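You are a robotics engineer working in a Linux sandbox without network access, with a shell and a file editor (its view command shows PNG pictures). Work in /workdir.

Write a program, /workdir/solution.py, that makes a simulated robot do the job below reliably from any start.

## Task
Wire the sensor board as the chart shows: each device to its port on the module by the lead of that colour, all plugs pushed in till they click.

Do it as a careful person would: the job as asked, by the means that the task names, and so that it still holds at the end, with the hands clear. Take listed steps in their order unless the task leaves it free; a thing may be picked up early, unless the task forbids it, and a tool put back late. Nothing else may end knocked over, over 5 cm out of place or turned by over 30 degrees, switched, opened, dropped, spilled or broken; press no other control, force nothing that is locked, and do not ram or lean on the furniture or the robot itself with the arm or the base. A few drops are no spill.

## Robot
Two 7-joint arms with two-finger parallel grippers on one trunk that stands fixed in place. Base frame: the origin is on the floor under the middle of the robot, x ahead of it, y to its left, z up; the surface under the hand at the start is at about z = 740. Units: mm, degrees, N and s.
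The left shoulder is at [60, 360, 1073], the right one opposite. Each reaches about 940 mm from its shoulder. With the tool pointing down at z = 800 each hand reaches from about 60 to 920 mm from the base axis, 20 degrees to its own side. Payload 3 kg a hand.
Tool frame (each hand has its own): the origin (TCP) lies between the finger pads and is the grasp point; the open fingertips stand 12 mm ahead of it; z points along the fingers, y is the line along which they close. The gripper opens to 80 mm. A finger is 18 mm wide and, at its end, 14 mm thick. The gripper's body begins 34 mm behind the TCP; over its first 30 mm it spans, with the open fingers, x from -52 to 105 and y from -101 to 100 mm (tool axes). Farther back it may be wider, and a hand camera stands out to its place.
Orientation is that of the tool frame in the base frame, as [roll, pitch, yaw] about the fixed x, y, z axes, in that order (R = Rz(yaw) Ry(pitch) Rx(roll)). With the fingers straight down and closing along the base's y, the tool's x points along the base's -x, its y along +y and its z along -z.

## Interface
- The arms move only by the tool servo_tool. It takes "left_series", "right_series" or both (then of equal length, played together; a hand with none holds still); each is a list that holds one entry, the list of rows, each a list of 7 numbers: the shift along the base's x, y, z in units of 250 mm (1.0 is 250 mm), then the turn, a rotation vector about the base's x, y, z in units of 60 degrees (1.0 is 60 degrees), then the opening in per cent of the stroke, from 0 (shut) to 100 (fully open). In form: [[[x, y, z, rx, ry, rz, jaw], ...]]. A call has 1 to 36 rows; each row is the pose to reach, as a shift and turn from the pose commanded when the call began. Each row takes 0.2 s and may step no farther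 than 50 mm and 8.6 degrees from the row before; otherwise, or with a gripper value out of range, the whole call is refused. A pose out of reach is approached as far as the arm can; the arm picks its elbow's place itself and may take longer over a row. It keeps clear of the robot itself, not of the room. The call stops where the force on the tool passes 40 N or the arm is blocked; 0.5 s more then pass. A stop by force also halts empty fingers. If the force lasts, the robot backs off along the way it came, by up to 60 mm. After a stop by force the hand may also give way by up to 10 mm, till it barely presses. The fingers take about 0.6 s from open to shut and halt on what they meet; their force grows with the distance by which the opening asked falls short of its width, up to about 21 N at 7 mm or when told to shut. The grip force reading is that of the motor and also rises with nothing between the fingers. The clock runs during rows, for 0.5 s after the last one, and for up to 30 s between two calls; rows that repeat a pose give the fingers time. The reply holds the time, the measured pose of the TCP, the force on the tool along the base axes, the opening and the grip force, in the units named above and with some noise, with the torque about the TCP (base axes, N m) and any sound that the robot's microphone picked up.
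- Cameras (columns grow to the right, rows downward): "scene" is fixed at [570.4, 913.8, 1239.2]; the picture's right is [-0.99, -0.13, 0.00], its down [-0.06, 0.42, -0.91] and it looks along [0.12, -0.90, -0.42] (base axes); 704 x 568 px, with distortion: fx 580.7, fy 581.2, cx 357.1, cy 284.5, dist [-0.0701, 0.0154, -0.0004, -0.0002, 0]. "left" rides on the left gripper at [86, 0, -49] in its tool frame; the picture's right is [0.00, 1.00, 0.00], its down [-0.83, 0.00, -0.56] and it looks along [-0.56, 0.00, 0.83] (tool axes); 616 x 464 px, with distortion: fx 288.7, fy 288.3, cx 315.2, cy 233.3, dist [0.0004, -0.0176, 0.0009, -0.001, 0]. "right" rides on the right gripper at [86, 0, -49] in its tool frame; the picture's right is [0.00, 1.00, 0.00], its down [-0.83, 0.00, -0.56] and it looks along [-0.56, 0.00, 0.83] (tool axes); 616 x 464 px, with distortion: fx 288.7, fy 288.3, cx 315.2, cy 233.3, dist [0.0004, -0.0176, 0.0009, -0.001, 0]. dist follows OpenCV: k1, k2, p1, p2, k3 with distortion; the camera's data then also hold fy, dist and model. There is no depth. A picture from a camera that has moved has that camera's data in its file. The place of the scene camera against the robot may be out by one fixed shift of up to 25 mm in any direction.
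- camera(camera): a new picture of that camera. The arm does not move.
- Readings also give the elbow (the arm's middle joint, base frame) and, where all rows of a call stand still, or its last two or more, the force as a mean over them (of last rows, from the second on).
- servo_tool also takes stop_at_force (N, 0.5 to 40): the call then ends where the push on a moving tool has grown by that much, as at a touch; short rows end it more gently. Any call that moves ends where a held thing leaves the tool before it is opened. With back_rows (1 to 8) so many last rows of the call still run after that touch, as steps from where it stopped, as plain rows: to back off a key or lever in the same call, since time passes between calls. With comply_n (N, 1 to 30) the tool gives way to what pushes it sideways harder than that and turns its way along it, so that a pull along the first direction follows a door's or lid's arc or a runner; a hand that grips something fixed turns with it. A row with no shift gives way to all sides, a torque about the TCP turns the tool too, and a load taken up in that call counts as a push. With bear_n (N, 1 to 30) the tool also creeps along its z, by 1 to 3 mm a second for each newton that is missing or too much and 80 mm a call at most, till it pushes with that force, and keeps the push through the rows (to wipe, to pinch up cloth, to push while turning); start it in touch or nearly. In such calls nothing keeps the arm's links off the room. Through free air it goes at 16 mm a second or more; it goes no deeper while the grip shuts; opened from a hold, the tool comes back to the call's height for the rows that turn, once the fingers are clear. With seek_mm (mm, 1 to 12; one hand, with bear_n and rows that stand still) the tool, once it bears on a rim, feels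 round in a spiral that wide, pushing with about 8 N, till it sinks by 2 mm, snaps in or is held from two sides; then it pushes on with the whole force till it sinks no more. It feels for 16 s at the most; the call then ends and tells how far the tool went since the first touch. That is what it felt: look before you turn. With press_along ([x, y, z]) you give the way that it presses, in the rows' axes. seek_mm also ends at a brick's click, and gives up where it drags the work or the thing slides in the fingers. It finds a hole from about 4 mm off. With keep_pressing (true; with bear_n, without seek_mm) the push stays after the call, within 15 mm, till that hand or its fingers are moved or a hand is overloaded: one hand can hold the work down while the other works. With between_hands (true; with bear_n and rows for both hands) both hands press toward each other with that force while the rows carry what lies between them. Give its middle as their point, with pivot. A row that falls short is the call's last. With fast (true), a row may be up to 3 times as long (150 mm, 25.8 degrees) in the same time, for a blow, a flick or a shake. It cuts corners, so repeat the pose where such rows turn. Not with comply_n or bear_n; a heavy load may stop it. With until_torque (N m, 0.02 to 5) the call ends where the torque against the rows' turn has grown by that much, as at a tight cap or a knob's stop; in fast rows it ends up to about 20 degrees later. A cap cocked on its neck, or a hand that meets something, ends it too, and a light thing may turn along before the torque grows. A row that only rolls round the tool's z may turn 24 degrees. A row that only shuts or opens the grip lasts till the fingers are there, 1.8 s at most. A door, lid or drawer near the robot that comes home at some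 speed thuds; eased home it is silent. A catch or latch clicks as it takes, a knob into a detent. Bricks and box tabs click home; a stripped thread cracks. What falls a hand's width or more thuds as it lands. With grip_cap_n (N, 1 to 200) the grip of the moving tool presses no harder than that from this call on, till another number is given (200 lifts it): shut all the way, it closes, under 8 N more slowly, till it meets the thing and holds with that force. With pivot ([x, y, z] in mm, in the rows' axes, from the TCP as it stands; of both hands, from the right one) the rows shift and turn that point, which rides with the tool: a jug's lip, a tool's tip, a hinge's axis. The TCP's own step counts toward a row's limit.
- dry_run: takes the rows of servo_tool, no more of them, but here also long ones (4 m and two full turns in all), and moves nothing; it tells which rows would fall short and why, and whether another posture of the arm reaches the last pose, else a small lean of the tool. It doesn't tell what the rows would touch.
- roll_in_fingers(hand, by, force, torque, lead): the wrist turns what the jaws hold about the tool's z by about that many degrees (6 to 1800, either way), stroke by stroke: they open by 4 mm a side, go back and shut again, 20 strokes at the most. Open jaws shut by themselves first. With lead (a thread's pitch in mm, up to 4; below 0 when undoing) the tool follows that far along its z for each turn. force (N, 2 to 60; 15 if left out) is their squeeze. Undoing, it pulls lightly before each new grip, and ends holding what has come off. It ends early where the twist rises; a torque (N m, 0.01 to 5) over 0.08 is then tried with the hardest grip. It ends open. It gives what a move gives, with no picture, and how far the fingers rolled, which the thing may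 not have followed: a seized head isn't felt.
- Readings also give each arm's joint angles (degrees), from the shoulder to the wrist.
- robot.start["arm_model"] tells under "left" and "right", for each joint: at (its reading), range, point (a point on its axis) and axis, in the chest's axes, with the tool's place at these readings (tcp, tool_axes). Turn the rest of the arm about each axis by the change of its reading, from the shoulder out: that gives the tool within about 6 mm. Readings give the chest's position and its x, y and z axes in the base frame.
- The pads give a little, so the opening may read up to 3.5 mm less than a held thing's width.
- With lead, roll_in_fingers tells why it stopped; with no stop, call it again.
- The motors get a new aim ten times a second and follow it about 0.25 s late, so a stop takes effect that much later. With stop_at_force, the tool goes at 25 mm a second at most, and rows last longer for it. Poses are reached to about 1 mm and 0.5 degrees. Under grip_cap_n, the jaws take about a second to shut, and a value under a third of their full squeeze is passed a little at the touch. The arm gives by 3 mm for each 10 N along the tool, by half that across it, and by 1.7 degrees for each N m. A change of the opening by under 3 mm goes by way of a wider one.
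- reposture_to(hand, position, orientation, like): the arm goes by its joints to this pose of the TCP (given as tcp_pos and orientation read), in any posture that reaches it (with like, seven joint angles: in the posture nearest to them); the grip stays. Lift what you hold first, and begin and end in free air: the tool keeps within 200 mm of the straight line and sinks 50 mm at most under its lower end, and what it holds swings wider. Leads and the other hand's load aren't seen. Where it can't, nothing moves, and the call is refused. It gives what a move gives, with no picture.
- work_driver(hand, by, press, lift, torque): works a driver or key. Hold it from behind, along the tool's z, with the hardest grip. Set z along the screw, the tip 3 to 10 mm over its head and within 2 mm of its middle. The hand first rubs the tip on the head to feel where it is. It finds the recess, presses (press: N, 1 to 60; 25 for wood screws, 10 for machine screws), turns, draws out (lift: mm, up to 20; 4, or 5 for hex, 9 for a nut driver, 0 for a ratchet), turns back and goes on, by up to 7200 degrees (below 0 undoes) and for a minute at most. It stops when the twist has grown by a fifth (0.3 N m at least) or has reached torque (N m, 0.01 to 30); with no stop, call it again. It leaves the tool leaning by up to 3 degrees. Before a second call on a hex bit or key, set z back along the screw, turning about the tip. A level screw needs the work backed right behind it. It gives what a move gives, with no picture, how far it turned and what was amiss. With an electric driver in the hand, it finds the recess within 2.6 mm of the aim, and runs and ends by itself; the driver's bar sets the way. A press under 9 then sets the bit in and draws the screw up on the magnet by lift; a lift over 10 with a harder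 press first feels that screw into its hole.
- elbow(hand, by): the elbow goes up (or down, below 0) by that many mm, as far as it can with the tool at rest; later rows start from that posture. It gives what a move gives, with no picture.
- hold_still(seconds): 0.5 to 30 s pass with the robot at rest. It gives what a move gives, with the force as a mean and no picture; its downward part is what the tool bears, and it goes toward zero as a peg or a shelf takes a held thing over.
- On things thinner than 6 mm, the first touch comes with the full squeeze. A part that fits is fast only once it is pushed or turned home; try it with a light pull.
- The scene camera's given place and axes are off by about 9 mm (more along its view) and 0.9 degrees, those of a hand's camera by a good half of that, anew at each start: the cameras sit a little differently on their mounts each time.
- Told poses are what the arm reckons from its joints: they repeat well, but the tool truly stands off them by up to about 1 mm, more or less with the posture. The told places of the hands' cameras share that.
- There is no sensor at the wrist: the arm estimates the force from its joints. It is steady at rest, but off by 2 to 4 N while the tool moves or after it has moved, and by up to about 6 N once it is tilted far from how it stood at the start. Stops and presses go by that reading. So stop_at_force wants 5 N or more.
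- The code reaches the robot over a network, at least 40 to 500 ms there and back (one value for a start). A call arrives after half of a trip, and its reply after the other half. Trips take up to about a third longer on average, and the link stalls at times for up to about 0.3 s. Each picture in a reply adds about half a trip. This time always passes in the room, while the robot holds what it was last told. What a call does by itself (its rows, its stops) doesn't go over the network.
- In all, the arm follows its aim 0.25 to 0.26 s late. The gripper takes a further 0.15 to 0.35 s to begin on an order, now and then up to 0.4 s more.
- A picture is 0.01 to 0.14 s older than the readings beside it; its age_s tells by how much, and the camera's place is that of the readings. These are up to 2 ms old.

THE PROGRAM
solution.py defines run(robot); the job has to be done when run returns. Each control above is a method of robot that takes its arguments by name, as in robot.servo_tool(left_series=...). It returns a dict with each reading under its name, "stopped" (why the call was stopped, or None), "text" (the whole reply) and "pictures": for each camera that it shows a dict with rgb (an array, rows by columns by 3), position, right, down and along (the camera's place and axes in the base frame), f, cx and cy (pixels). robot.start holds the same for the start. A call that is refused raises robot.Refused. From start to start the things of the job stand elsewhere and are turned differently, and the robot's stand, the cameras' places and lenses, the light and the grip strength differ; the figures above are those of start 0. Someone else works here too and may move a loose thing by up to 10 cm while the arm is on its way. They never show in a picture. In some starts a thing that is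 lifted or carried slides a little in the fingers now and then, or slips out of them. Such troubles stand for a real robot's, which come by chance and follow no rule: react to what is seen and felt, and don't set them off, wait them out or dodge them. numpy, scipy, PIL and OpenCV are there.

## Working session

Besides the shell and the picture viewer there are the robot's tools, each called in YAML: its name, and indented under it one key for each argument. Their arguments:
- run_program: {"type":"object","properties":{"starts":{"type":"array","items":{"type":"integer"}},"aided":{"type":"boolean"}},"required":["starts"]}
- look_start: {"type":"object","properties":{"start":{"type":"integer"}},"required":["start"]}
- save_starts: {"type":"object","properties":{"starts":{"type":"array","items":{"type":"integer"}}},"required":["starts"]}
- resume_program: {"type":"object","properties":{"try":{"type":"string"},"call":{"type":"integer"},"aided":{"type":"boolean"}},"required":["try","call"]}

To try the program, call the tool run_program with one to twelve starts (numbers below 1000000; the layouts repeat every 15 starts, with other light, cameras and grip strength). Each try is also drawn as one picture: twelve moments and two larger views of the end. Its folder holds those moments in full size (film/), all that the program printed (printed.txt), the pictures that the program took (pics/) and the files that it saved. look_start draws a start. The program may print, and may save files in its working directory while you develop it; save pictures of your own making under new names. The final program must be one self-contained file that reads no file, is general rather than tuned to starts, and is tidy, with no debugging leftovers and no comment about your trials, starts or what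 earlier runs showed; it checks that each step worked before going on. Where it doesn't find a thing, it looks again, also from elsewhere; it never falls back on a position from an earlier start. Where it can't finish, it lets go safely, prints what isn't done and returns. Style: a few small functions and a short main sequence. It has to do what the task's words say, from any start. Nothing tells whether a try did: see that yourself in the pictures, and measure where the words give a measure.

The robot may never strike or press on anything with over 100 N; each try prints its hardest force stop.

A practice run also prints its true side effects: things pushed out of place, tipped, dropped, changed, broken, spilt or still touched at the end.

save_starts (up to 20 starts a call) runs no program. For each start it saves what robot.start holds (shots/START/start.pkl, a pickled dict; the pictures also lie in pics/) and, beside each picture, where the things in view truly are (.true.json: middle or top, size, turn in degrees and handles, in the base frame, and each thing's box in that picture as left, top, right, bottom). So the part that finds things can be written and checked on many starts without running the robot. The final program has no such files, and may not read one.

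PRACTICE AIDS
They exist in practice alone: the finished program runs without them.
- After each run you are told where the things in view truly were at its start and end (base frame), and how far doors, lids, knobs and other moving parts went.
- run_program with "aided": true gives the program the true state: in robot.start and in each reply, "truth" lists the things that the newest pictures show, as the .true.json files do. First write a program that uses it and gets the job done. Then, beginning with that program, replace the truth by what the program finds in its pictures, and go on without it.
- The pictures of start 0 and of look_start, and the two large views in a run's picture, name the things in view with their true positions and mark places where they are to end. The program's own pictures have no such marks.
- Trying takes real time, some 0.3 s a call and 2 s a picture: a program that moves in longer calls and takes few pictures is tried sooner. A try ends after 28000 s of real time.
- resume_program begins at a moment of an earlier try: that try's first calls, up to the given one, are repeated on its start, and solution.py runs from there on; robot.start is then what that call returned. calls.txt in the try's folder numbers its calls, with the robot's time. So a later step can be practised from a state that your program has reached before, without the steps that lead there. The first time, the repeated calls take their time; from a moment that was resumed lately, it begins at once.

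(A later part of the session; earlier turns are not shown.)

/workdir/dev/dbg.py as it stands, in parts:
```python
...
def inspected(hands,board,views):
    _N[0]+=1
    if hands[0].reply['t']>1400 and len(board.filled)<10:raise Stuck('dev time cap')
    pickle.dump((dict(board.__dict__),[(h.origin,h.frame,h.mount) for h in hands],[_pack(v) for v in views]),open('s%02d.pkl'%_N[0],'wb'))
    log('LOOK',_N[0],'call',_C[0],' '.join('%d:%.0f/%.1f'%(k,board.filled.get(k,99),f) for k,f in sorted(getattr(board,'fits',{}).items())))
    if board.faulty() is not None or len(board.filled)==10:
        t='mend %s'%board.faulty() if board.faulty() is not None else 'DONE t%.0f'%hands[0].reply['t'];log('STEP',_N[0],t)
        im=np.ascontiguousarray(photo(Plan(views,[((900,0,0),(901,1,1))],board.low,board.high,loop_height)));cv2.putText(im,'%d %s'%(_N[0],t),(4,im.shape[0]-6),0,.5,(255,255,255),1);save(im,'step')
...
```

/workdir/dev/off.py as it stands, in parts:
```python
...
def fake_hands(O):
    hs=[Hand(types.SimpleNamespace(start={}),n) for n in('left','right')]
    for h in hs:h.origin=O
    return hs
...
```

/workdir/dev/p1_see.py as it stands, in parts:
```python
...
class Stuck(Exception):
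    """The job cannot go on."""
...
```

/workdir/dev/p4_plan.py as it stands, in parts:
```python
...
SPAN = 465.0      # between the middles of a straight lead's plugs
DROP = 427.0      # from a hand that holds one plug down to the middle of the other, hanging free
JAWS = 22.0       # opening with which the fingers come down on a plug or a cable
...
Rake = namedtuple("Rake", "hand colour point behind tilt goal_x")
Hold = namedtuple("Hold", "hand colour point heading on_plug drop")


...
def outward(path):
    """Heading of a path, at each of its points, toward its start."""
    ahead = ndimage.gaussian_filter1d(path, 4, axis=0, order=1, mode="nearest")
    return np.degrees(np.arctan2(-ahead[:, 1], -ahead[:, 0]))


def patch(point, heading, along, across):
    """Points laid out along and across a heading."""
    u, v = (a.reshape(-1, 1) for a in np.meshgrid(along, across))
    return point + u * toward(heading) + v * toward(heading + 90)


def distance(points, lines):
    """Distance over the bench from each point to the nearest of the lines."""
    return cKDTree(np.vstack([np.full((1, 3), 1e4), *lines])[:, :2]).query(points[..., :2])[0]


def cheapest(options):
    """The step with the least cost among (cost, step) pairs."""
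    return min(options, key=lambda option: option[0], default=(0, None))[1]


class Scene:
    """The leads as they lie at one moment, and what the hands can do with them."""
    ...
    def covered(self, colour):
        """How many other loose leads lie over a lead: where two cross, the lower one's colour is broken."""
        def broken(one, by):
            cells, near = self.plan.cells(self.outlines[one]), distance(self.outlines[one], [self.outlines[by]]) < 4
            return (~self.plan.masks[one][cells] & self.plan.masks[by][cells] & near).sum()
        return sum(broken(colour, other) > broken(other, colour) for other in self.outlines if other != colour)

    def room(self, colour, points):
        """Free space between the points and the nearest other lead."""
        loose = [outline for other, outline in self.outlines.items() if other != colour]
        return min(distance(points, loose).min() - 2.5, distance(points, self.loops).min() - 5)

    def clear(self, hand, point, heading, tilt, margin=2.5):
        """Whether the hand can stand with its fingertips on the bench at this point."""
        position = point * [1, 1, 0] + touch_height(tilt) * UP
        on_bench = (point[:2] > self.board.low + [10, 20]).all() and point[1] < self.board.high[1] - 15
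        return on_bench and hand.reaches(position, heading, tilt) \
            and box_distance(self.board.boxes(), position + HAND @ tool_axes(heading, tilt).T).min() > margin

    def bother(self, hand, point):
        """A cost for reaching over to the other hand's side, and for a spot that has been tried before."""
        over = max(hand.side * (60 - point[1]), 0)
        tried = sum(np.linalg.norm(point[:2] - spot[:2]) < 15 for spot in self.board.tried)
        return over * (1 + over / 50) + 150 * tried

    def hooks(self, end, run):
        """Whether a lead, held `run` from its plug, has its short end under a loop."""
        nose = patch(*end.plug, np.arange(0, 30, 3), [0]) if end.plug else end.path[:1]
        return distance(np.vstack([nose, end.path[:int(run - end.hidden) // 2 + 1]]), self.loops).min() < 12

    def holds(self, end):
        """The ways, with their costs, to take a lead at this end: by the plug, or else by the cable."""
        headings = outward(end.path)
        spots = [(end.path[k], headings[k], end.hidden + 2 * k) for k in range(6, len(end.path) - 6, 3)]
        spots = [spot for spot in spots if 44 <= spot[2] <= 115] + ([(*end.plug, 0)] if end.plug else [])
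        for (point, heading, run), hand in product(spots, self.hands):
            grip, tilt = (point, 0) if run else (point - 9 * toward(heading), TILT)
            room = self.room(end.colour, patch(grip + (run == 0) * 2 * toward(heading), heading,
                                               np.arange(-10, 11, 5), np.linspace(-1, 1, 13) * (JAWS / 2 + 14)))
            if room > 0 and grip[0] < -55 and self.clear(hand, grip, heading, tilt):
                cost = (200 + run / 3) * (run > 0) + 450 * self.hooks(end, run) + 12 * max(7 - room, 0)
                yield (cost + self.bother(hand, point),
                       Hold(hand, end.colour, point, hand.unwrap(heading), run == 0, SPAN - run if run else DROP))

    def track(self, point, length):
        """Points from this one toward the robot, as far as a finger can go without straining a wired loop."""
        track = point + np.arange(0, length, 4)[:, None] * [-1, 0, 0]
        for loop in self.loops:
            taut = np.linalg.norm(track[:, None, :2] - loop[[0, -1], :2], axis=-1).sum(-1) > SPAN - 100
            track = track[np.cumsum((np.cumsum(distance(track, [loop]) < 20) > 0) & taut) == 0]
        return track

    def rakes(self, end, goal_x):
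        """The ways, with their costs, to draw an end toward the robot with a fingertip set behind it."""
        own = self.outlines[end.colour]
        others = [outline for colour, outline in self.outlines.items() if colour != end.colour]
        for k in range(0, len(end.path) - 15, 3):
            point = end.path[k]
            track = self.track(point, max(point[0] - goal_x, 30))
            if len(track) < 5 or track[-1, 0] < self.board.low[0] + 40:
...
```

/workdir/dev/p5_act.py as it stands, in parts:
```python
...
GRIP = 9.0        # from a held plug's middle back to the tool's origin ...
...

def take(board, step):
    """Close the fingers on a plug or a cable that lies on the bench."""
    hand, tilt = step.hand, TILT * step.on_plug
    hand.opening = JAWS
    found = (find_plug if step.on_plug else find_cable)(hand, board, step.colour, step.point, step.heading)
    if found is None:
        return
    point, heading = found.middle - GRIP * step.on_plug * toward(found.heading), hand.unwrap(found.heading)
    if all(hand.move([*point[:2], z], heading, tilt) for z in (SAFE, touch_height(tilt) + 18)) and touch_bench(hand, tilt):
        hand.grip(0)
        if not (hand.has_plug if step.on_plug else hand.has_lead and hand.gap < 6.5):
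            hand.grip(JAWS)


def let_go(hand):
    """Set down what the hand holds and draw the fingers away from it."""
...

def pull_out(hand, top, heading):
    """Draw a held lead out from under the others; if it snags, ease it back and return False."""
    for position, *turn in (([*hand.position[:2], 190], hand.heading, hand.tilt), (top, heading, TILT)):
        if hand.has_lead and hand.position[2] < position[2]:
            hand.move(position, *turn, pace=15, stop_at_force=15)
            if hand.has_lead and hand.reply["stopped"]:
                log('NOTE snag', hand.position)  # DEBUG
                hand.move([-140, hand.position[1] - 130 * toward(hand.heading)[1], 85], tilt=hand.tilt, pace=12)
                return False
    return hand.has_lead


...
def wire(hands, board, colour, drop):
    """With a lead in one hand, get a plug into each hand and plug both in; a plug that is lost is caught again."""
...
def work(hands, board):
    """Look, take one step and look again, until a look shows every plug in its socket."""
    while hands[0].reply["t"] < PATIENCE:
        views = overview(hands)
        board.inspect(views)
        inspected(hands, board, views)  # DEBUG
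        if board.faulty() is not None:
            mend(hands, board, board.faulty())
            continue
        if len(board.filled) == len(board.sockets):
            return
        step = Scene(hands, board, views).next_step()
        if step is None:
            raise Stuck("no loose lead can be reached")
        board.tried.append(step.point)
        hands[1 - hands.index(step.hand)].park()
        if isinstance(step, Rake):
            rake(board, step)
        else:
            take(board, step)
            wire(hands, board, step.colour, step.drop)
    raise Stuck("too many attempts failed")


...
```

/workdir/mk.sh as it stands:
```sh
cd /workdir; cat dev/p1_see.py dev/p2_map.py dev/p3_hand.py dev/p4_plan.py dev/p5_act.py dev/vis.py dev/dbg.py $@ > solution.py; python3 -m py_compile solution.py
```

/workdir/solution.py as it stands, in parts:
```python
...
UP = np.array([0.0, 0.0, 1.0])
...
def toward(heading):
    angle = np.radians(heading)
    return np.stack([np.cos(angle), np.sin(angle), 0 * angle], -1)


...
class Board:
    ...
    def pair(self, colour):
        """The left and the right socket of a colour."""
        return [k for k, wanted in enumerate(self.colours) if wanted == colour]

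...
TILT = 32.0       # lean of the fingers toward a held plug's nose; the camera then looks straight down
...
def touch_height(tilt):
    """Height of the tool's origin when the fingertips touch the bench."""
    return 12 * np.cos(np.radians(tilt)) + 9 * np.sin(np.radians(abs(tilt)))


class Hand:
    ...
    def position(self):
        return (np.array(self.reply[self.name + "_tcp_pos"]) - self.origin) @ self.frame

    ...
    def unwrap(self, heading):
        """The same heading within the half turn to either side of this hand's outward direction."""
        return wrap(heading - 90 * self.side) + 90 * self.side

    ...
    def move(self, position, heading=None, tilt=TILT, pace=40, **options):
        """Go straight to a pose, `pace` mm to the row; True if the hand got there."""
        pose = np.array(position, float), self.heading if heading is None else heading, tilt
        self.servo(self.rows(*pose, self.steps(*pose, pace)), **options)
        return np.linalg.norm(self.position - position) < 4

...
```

View /workdir/v/b1.png

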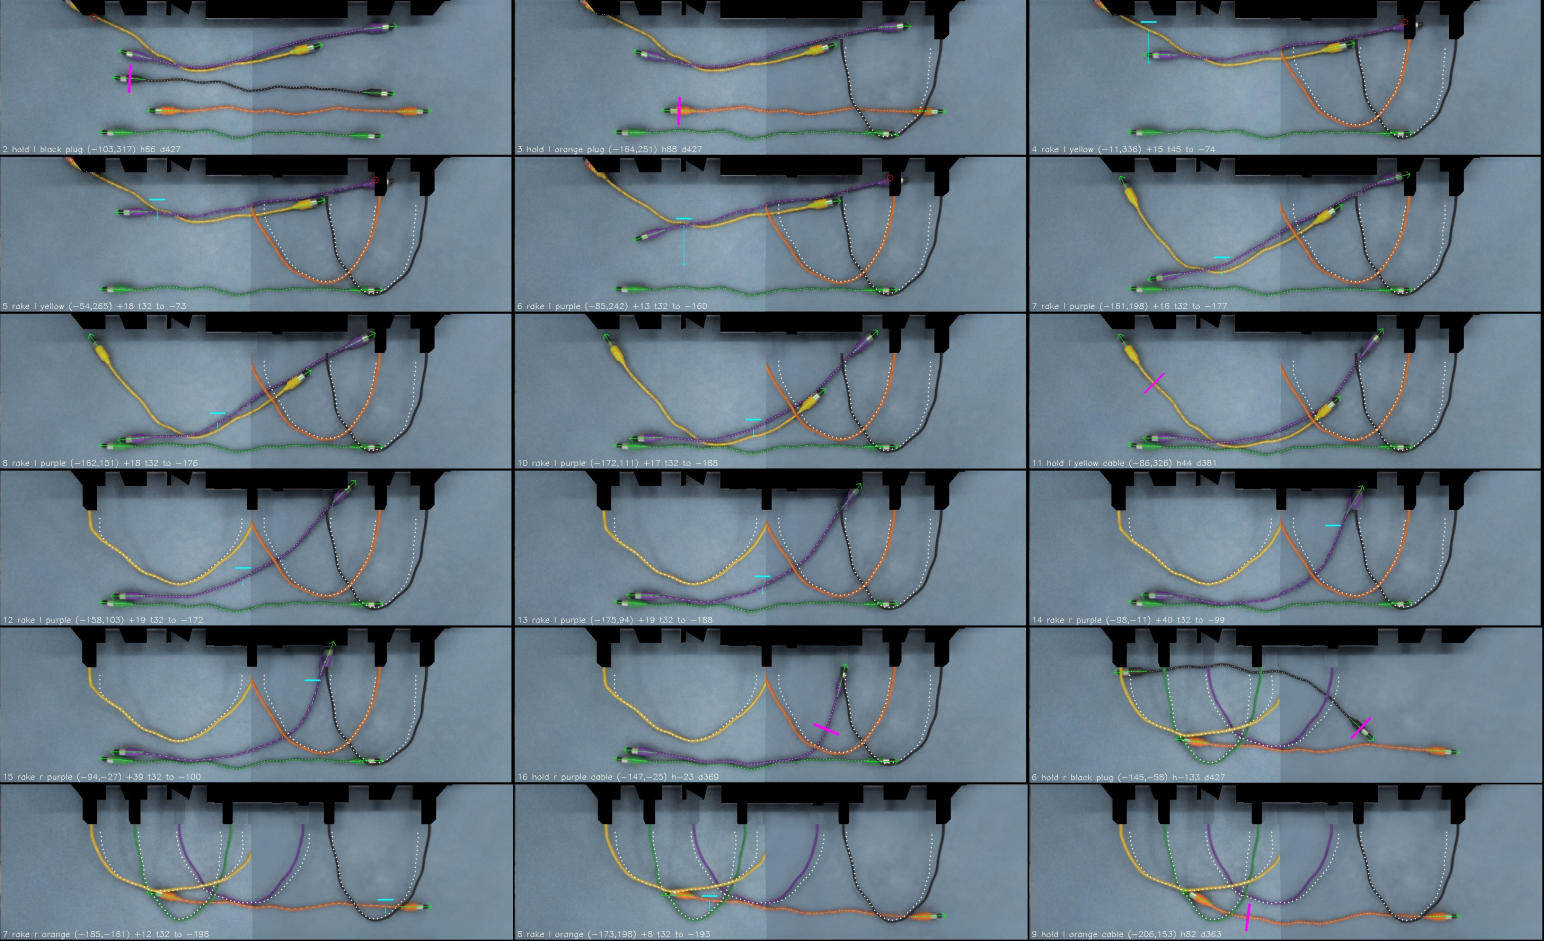

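View /workdir/v/b.png

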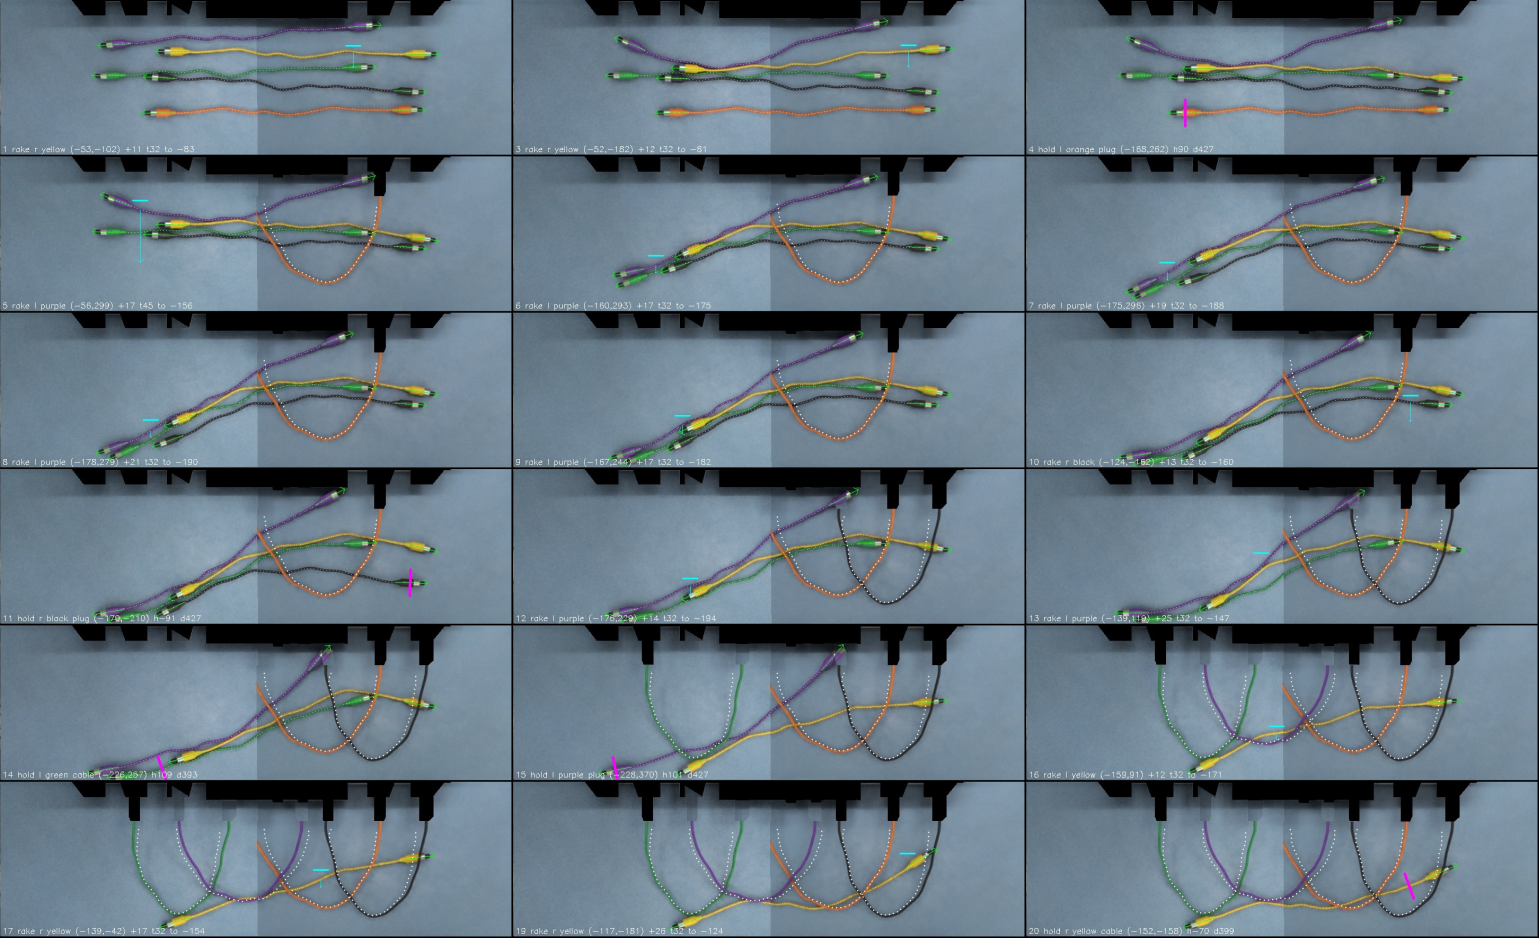

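```bash
cd /workdir; cat dev/vis.py; cat dev/t29.py; ls runs/023_start49 | head -50 | tr '\n' ' '; ls runs/023_start49/pics | head -30 | tr '\n' ' '; python3 - <<'EOF'
import pickle,glob
for R in sorted(glob.glob('/workdir/runs/023*')):
    b=pickle.load(open(R+'/s01.pkl','rb'))[0];print(R[-2:],b['low'],b['high'])
EOF
```

```text
# ---- development only
import pickle, time, io
from PIL import Image
np.set_printoptions(precision=1,suppress=True,linewidth=220)
PAL={'yellow':(255,230,0),'orange':(255,120,0),'green':(0,190,0),'purple':(170,0,220),'black':(0,0,0),'metal':(255,255,255)}
def photo(plan):
    return np.nan_to_num(plan.ratio*130*BENCH_TINT).clip(0,255).astype(np.uint8)[::-1,::-1]
def paint(scene,step=None,text=''):
    plan=scene.plan;im=np.nan_to_num(plan.ratio*130*BENCH_TINT).clip(0,255).astype(np.uint8)
    px=lambda p:(int(round(p[1]-plan.points[0,0,1])),int(round(p[0]-plan.points[0,0,0])))
    for l in scene.loops:
        for p in l[::4]:cv2.circle(im,px(p),1,(255,255,255),-1)
    for e in scene.ends:
        for p in e.path[::6]:cv2.circle(im,px(p),0,(255,255,255),-1)
        if e.plug:cv2.arrowedLine(im,px(e.plug.middle-28*toward(e.plug.heading)),px(e.plug.middle+34*toward(e.plug.heading)),(0,255,0),1,tipLength=.15)
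        else:cv2.circle(im,px(e.path[0]),6,(255,0,0),1)
    s=step
    if isinstance(s,Rake):cv2.line(im,px(s.point+[s.behind,-14,0]),px(s.point+[s.behind,14,0]),(0,255,255),2);cv2.arrowedLine(im,px(s.point),px([s.goal_x,s.point[1]]),(0,255,255),1)
    if isinstance(s,Hold):cv2.line(im,px(s.point-25*toward(s.heading+90)),px(s.point+25*toward(s.heading+90)),(255,0,255),3)
    im=np.ascontiguousarray(im[::-1,::-1]);cv2.putText(im,text,(4,im.shape[0]-6),0,.5,(255,255,255),1)
    return im
def describe(s):
    if isinstance(s,Rake):return 'rake %s %s (%d,%d) +%d t%d to %d'%(s.hand.name[0],s.colour,*s.point[:2],s.behind,s.tilt,s.goal_x)
    if isinstance(s,Hold):return 'hold %s %s %s (%d,%d) h%d d%d'%(s.hand.name[0],s.colour,'plug' if s.on_plug else 'cable',*s.point[:2],s.heading,s.drop)
    return 'none'
def log(*a):print(*a)
exec(open('dev/off.py').read())
import sys
ims=[]
for a in sys.argv[3:]:
    r,ns=a.split(':')
    for n in ns.split(','):
        H,B,V=load_layout(int(n)) if r=='L' else load_step(r,int(n))
        if r=='L':B.find_edges(V)
        B.tried=B.tried[:1]*0;S=Scene(H,B,V);t=time.time();s=S.next_step();ims.append(paint(S,s,'%s/%s %s'%(r[-2:],n,describe(s))))
print(time.time()-t);sheet(ims,'v/a.png',int(sys.argv[2]),float(sys.argv[1]))
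c02_070.pkl c03_117.pkl c08_222.pkl calls.txt d01_step.jpg d02_step.jpg d03_step.jpg d04_step.jpg d05_step.jpg d06_step.jpg d07_step.jpg d08_step.jpg d09_step.jpg d10_step.jpg d11_step.jpg d12_step.jpg d13_step.jpg d14_step.jpg d15_step.jpg d16_step.jpg d17_step.jpg d18_step.jpg d19_step.jpg d20_step.jpg d21_step.jpg d22_step.jpg d23_step.jpg d24_step.jpg d25_step.jpg d26_step.jpg d27_step.jpg d28_step.jpg d29_step.jpg film film.png h02_080.pkl h02_089.pkl h03_128.pkl h03_137.pkl h08_231.pkl h08_241.pkl h16_359.pkl log.txt pics printed.txt s01.pkl s02.pkl s03.pkl s04.pkl s05.pkl 000_left.json 000_left.png 000_right.json 000_right.png 000_scene.json 000_scene.png 002_right.json 002_right.png 004_right.json 004_right.png 007_right.json 007_right.png 009_right.json 009_right.png 011_right.json 011_right.png 016_right.json 016_right.png 019_left.json 019_left.png 022_left.json 022_left.png 024_left.json 024_left.png 026_left.json 026_left.png 029_left.json 029_left.png 033_left.json 033_left.png 45 [-247.         -402.29319963] [ 45.         562.70680037]
46 [-248.         -400.98690991] [ 45.         567.01309009]
47 [-247.         -400.64330794] [ 45.         565.35669206]
48 [-246.         -400.29083073] [ 45.         561.70916927]
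49 [-246.         -399.80786672] [ 45.         564.19213328]
50 [-247.         -400.70716174] [ 45.         564.29283826]
51 [-247.         -399.77154064] [ 45.         567.22845936]
52 [-247.         -399.69617768] [ 45.         564.30382232]
55 [-247.         -401.36619239] [ 45.         564.63380761]
57 [-247.         -400.85486184] [ 45.         566.14513816]
```

```bash
cd /workdir; cat dev/off.py; python3 - <<'EOF'
import cv2,glob,numpy as np
a=cv2.imread('runs/023_start49/pics/000_scene.png');b=cv2.imread('runs/023_start49/pics/000_right.png')
fs=sorted(glob.glob('runs/023_start49/pics/*_right.png'));c=cv2.imread(fs[0])
b=cv2.resize(b,(754,568));cv2.imwrite('v/a.png',np.hstack([a,b]))
EOF
```

```text
import pickle,glob,json,time,types
for f in('p1_see','p2_map','p3_hand','p4_plan','vis'):exec(compile(open(f'/workdir/dev/{f}.py').read(),f,'exec'))
def survey_log(s):
    return pickle.load(open(glob.glob(f'/workdir/runs/00[78]_start{s}/log.pkl')[0],'rb'))
def fake_hands(O):
    hs=[Hand(types.SimpleNamespace(start={}),n) for n in('left','right')]
    for h in hs:h.origin=O
    return hs
def load_layout(s):
    S,ml,mr=pickle.load(open('/workdir/dev/cal.pkl','rb'))[s];O=np.array([S[:,0].mean(),0,S[0,2]-SOCKET_HEIGHT])
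    board=Board(S-O,'yellow green purple green yellow orange purple black orange black'.split())
    views=[View(r['pictures'][c],O,np.eye(3),ml if c=='left' else mr) for t,c,r in survey_log(s) if t=='home']
    return fake_hands(O),board,views
def sheet(ims,out,cols=2,scale=1.0):
    h=max(i.shape[0] for i in ims);w=max(i.shape[1] for i in ims);rows=-(-len(ims)//cols)
    M=np.zeros((rows*(h+3),cols*(w+3),3),np.uint8)
    for k,i in enumerate(ims):M[k//cols*(h+3):k//cols*(h+3)+i.shape[0],k%cols*(w+3):k%cols*(w+3)+i.shape[1]]=i
    Image.fromarray(cv2.resize(M,None,fx=scale,fy=scale,interpolation=cv2.INTER_AREA)).save(out)
def _unpack(d):
    v=View.__new__(View);v.__dict__.update(d);v.rgb=cv2.imdecode(d['rgb'],1).astype(np.float32);return v
def load_step(run,n):
    b,hs,vs=pickle.load(open(glob.glob(f'/workdir/runs/{run}/s{n:02d}.pkl')[0],'rb'))
    board=Board.__new__(Board);board.__dict__.update(b);hands=fake_hands(hs[0][0])
    for h,(o,f,m) in zip(hands,hs):h.origin,h.frame,h.mount=o,f,m
    return hands,board,[_unpack(v) for v in vs]
```

View /workdir/v/a.png

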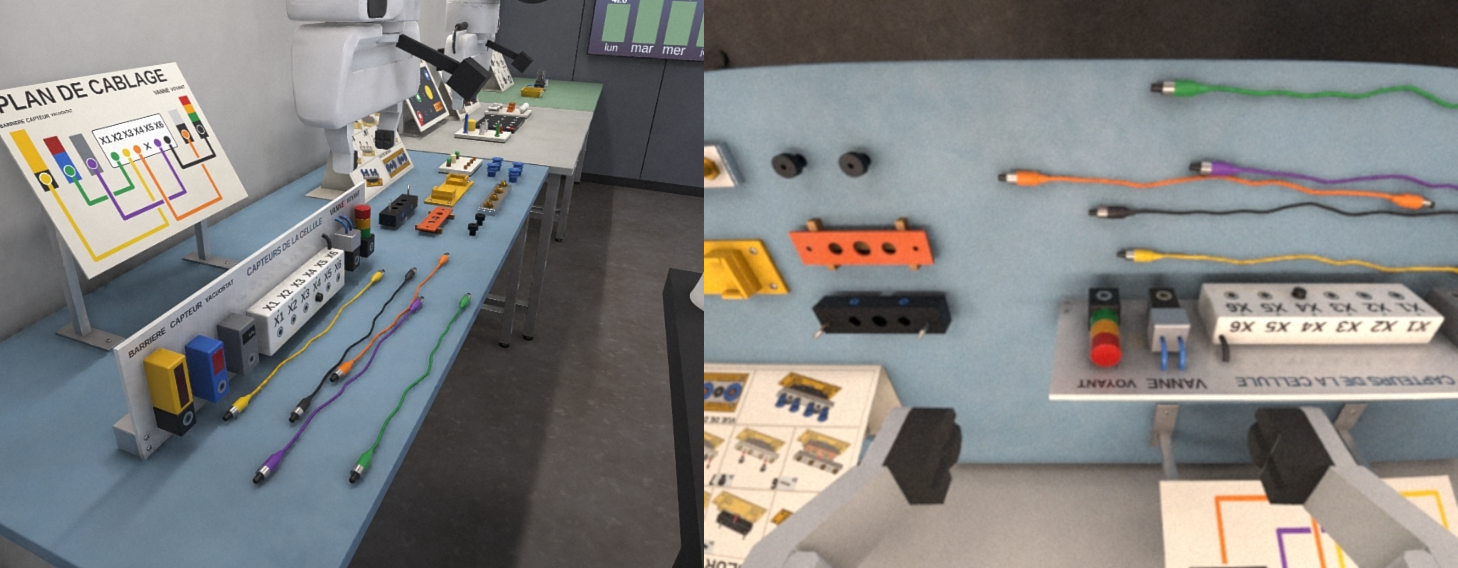

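```bash
cd /workdir; cp solution.py v/sol_023.py; rm -rf dev_old5; cp -r dev dev_old5; python3 - <<'EOF'
def sub(f,a,b):
    s=open(f).read();assert s.count(a)==1,(f,a,s.count(a));open(f,'w').write(s.replace(a,b))
P4,P5='dev/p4_plan.py','dev/p5_act.py'
s=open(P4).read()
head=s[:s.index("    def bother(self")]
head=head.replace('''Hold = namedtuple("Hold", "hand colour point heading on_plug drop")
''','''Hold = namedtuple("Hold", "hand colour point heading on_plug drop lane")       # with no lane, to wire the lead
''').replace('''    def room(self, colour, points):
        """Free space between the points and the nearest other lead."""
        loose = [outline for other, outline in self.outlines.items() if other != colour]
        return min(distance(points, loose).min() - 2.5, distance(points, self.loops).min() - 5)
''','''    def others(self, colour):
        return [outline for other, outline in self.outlines.items() if other != colour]

    def room(self, colour, points):
        """Free space between the points and the nearest other lead."""
        return min(distance(points, self.others(colour)).min() - 2.5, distance(points, self.loops).min() - 5)
''')
tail='''    def bother(self, hand, point):
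        """A cost for reaching over to the other hand's side, and for a spot that has been tried before."""
        over = max(hand.side * (60 - point[1]), 0)
        tried = sum(np.linalg.norm(point[:2] - step.point[:2]) < 15 for step in self.board.tried)
        return over * (1 + over / 50) + 150 * tried

    def hooks(self, end, run):
        """Whether a lead, held `run` from its plug, has its short end under a loop."""
        nose = patch(*end.plug, np.arange(0, 30, 3), [0]) if end.plug else end.path[:1]
        return distance(np.vstack([nose, end.path[:int(run - end.hidden) // 2 + 1]]), self.loops).min() < 12

    def holds(self, end):
        """The ways, with their costs, to take a lead at this end: by the plug, or else by the cable."""
        headings = outward(end.path)
        spots = [(end.path[k], headings[k], end.hidden + 2 * k) for k in range(6, len(end.path) - 6, 3)]
        spots = [spot for spot in spots if 44 <= spot[2] <= 115] + ([(*end.plug, 0)] if end.plug else [])
        for (point, heading, run), hand in product(spots, self.hands):
            grip, tilt = (point, 0) if run else (point - 9 * toward(heading), TILT)
            room = self.room(end.colour, patch(grip + (run == 0) * 2 * toward(heading), heading,
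                                               np.arange(-10, 11, 5), np.linspace(-1, 1, 13) * (JAWS / 2 + 14)))
            if room > 0 and grip[0] < -55 and self.clear(hand, grip, heading, tilt):
                cost = (200 + run / 3) * (run > 0) + 700 * self.hooks(end, run) + 12 * max(7 - room, 0)
                yield (cost + self.bother(hand, point),
                       Hold(hand, end.colour, point, hand.unwrap(heading), run == 0, SPAN - run if run else DROP, None))

    def lanes(self, hold):
        """The places, with their costs, to which a held plug can be drawn: beyond the sockets, near the front edge."""
        side = hold.hand.side
        y = side * (max(side * self.board.sockets[:, 1]) + 100)
        for x in np.arange(self.board.low[0] + 32, -120, 5):
            way, headings = np.linspace(hold.point, [x, y, 0], 40), np.linspace(hold.heading, 90 * side, 40)
            room = self.room(hold.colour, patch(way[-1], 90 * side, np.arange(-30, 31, 10), [0]))
            if room > 26 and distance(way, self.loops).min() > 30 and np.linalg.norm(way[-1] - way[0]) > 30 \\
                    and all(self.clear(hold.hand, *pose, TILT) for pose in zip(way[::13], headings[::13])):
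                crossed = sum(distance(way, [line]).min() < 6 for line in self.others(hold.colour))
                yield 2 * (x - self.board.low[0]) + 20 * max(32 - room, 0) + 120 * crossed, hold._replace(lane=way[-1])

    def leeway(self, colour, points):
        """How far these points can move toward the robot before they come close to another loose lead."""
        apart = points[:, None] - np.vstack([np.full((1, 3), -1e4), *self.others(colour)])
        return apart[(abs(apart[..., 1]) < 8) & (apart[..., 0] > 0), 0].min(initial=1e4) - 36

    def track(self, point, length):
        """Points from this one toward the robot, as far as a finger can go without straining a wired loop."""
        track = point + np.arange(0, length, 4)[:, None] * [-1, 0, 0]
        for loop in self.loops:
            taut = np.linalg.norm(track[:, None, :2] - loop[[0, -1], :2], axis=-1).sum(-1) > SPAN - 100
            track = track[np.cumsum((np.cumsum(distance(track, [loop]) < 20) > 0) & taut) == 0]
        return track

    def rakes(self, end):
        """The ways, with their costs, to draw an end toward the robot with a fingertip set behind it."""
        own = self.outlines[end.colour]
        for k in range(0, len(end.path) - 15, 3):
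            point, leeway = end.path[k], self.leeway(end.colour, end.path[max(k - 30, 0):k + 10])
            crowds = leeway < 18
            track = self.track(point, min(max(point[0] + 140, 30), 70 if crowds else leeway))
            if len(track) < 5 or track[-1, 0] < self.board.low[0] + 35 + 45 * crowds:
                continue
            edge = own[(abs(own[:, 1] - point[1]) < 15) & (abs(own[:, 0] - point[0]) < 30), 0].max() + 9 * (k < 20)
            cost = 1.5 * abs(end.hidden + 2 * k - 55) + 5 * max(track[-1, 0] + 125, 0) + 25 * max(8 - len(track), 0) \\
                + crowds * (400 if self.trouble(end, self.wired) else 1200) \\
                + 40 * sum((distance(track, [line]) < 20).any() for line in self.loops)
            for hand, tilt, behind in product(self.hands, (TILT, 45), (11, 8, 6)):
                tip = np.array([edge + behind, point[1], 0])
                if self.clear(hand, tip - [2, 0, 0], 0, tilt, 0.7):
                    tight = 25 * max(4 - self.room(end.colour, patch(tip, 0, (0, 3), np.arange(-14, 15, 4))), 0)
                    yield (cost + tight + 2 * (tilt - TILT) + 8 * (11 - behind) + self.bother(hand, point),
                           Rake(hand, end.colour, point, tip[0] - point[0], tilt, track[-1, 0] + edge - point[0] + 6))

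    def trouble(self, end, wired):
        """How hard an end is to get at once these leads are wired: close to the board, or under a loop."""
        x, y, _ = end.path[0]
        spans = (self.board.sockets[self.board.pair(colour), 1] for colour in wired)
        spanned = any(low - 40 < y < high + 40 for high, low in spans)
        return np.interp(x, [-108, -100, -30], [0, 1100, 2000]) + spanned * np.interp(x, [-200, -110], [1000, 1500])

    def outlook(self, ends, wired):
        """The least trouble, over all orders, in wiring the leads of these ends after those that are wired."""
        return min((sum(min(self.trouble(end, wired + list(order[:k])) for end in ends if end.colour == colour)
                        for k, colour in enumerate(order))
                    for order in permutations({end.colour for end in ends})))

    def options(self, colour):
        """The steps for a lead, with their costs: wire it if that buries no other, else draw it aside or rake it out."""
        ends = [end for end in self.ends if end.colour == colour]
        outlook = self.outlook([end for end in self.ends if end.colour != colour], self.wired + [colour])
        holds = [(cost + 250 * self.covered(colour), hold) for end in ends for cost, hold in self.holds(end)]
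        tried = [step for step in self.board.tried if step.colour == colour]
        drawn = sum(isinstance(step, Hold) and step.lane is not None for step in tried)
        depth = np.median(self.outlines[colour][:, 0]) - self.board.low[0]
        for cost, hold in holds:
            yield cost + outlook, hold
            if hold.on_plug:
                yield from ((cost + more + 200 + depth + 3000 * drawn, draw) for more, draw in self.lanes(hold))
        if not any(hold.on_plug and cost < 500 for cost, hold in holds):
            yield from ((cost + 300 + depth + 50 * len(tried), rake) for end in ends for cost, rake in self.rakes(end))

    def next_step(self):
        """The cheapest Rake or Hold; None if nothing can be done."""
        options = (option for colour in self.outlines for option in self.options(colour))
        return min(options, key=lambda option: option[0], default=(0, None))[1]
'''
s=head+tail
s=s.replace('''def cheapest(options):
    """The step with the least cost among (cost, step) pairs."""
    return min(options, key=lambda option: option[0], default=(0, None))[1]


''','')
open(P4,'w').write(s)
sub(P5,"        board.tried.append(step.point)\n","        board.tried.append(step)\n")
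sub(P5,"""        else:
            take(board, step)
            wire(hands, board, step.colour, step.drop)
""","""        elif step.lane is None:
            take(board, step)
            wire(hands, board, step.colour, step.drop)
        else:
            take(board, step)
            lay_aside(step.hand, step.lane)
""")
sub(P5,"def pull_out(hand",'''def lay_aside(hand, lane):
    """Draw a held plug over the bench to a lane and leave it there, pointing outward."""
    heading, low = 90 * hand.side, touch_height(TILT) + 1.5
    if hand.has_plug and hand.move(hand.position + 22 * UP, pace=8):
        hand.move([*(lane - GRIP * toward(heading))[:2], low + 22], heading, pace=8, stop_at_force=10)
        hand.move([*hand.position[:2], low], pace=3, stop_at_force=6)
    let_go(hand)


def pull_out(hand''')
sub('dev/vis.py',"    im=np.ascontiguousarray(im[::-1,::-1]);","    if isinstance(s,Hold) and s.lane is not None:cv2.arrowedLine(im,px(s.point),px(s.lane),(255,0,255),1,tipLength=.05)\n    im=np.ascontiguousarray(im[::-1,::-1]);")
sub('dev/vis.py',"    if isinstance(s,Hold):return 'hold","    if isinstance(s,Hold) and s.lane is not None:return 'draw %s %s (%d,%d) to %d'%(s.hand.name[0],s.colour,*s.point[:2],s.lane[0])\n    if isinstance(s,Hold):return 'hold")
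sub('dev/dbg.py',"pickle.dump((dict(board.__dict__),","pickle.dump((dict(board.__dict__,tried=[(type(s).__name__,tuple(s._replace(hand=None))) for s in board.tried]),")
sub('dev/off.py',"hands=fake_hands(hs[0][0])\n","hands=fake_hands(hs[0][0])\n    board.tried=[globals()[t[0]](*t[1]) for t in board.tried if isinstance(t,tuple)]\n")
sub('dev/t29.py',"B.tried=B.tried[:1]*0;","")
EOF
python3 dev/t29.py 0.53 3 L:0,1,2,3,4,5,6,7,8,9,10,11,12,13,14
```

```text
1.7051527500152588
```

View /workdir/v/a.png

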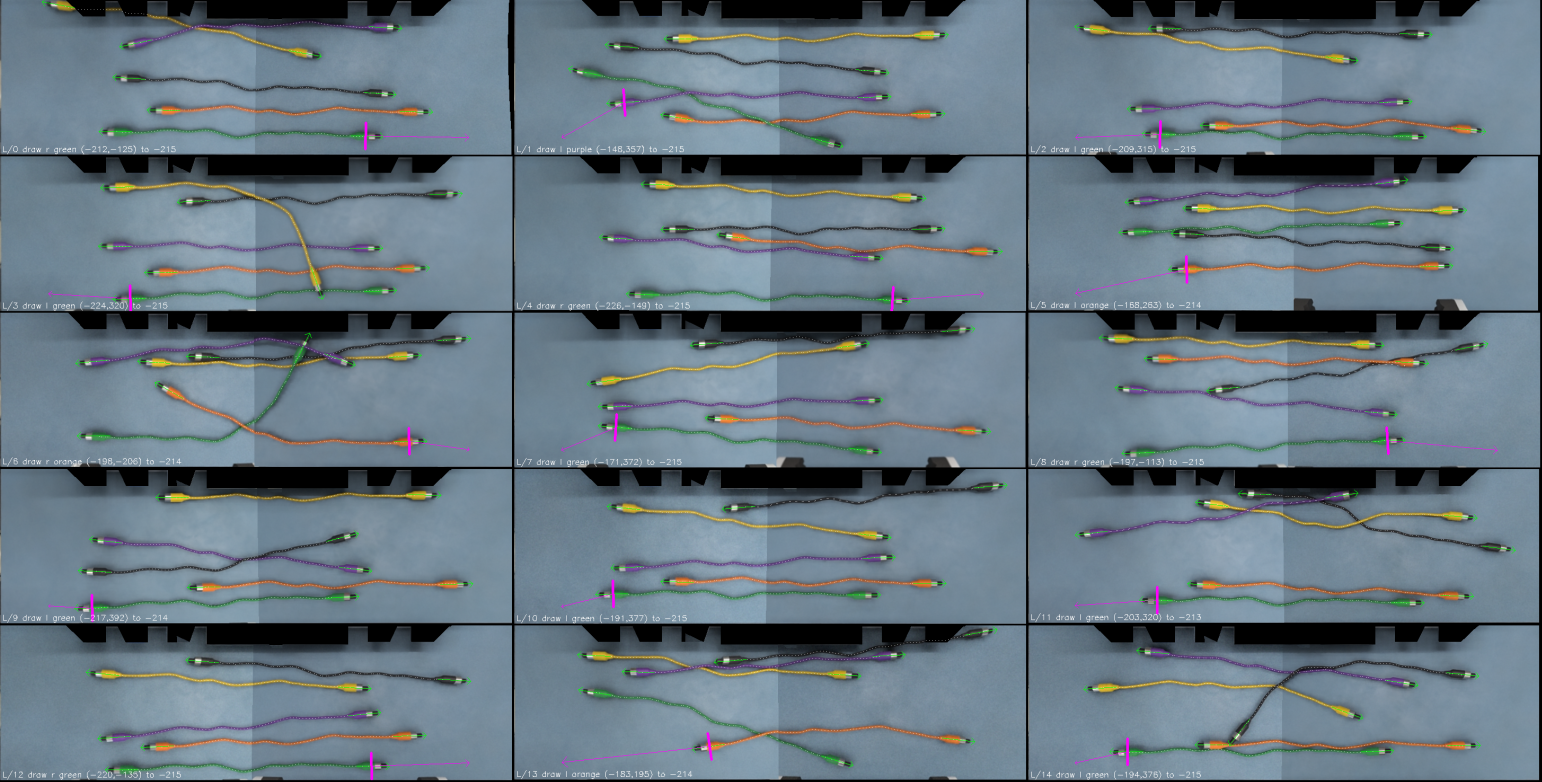

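```bash
cd /workdir; cat > dev/x2.py <<'EOF'
def wire(*a):raise Stuck('staging done')
EOF
sh mk.sh dev/x2.py
```

```text
(no output)
```

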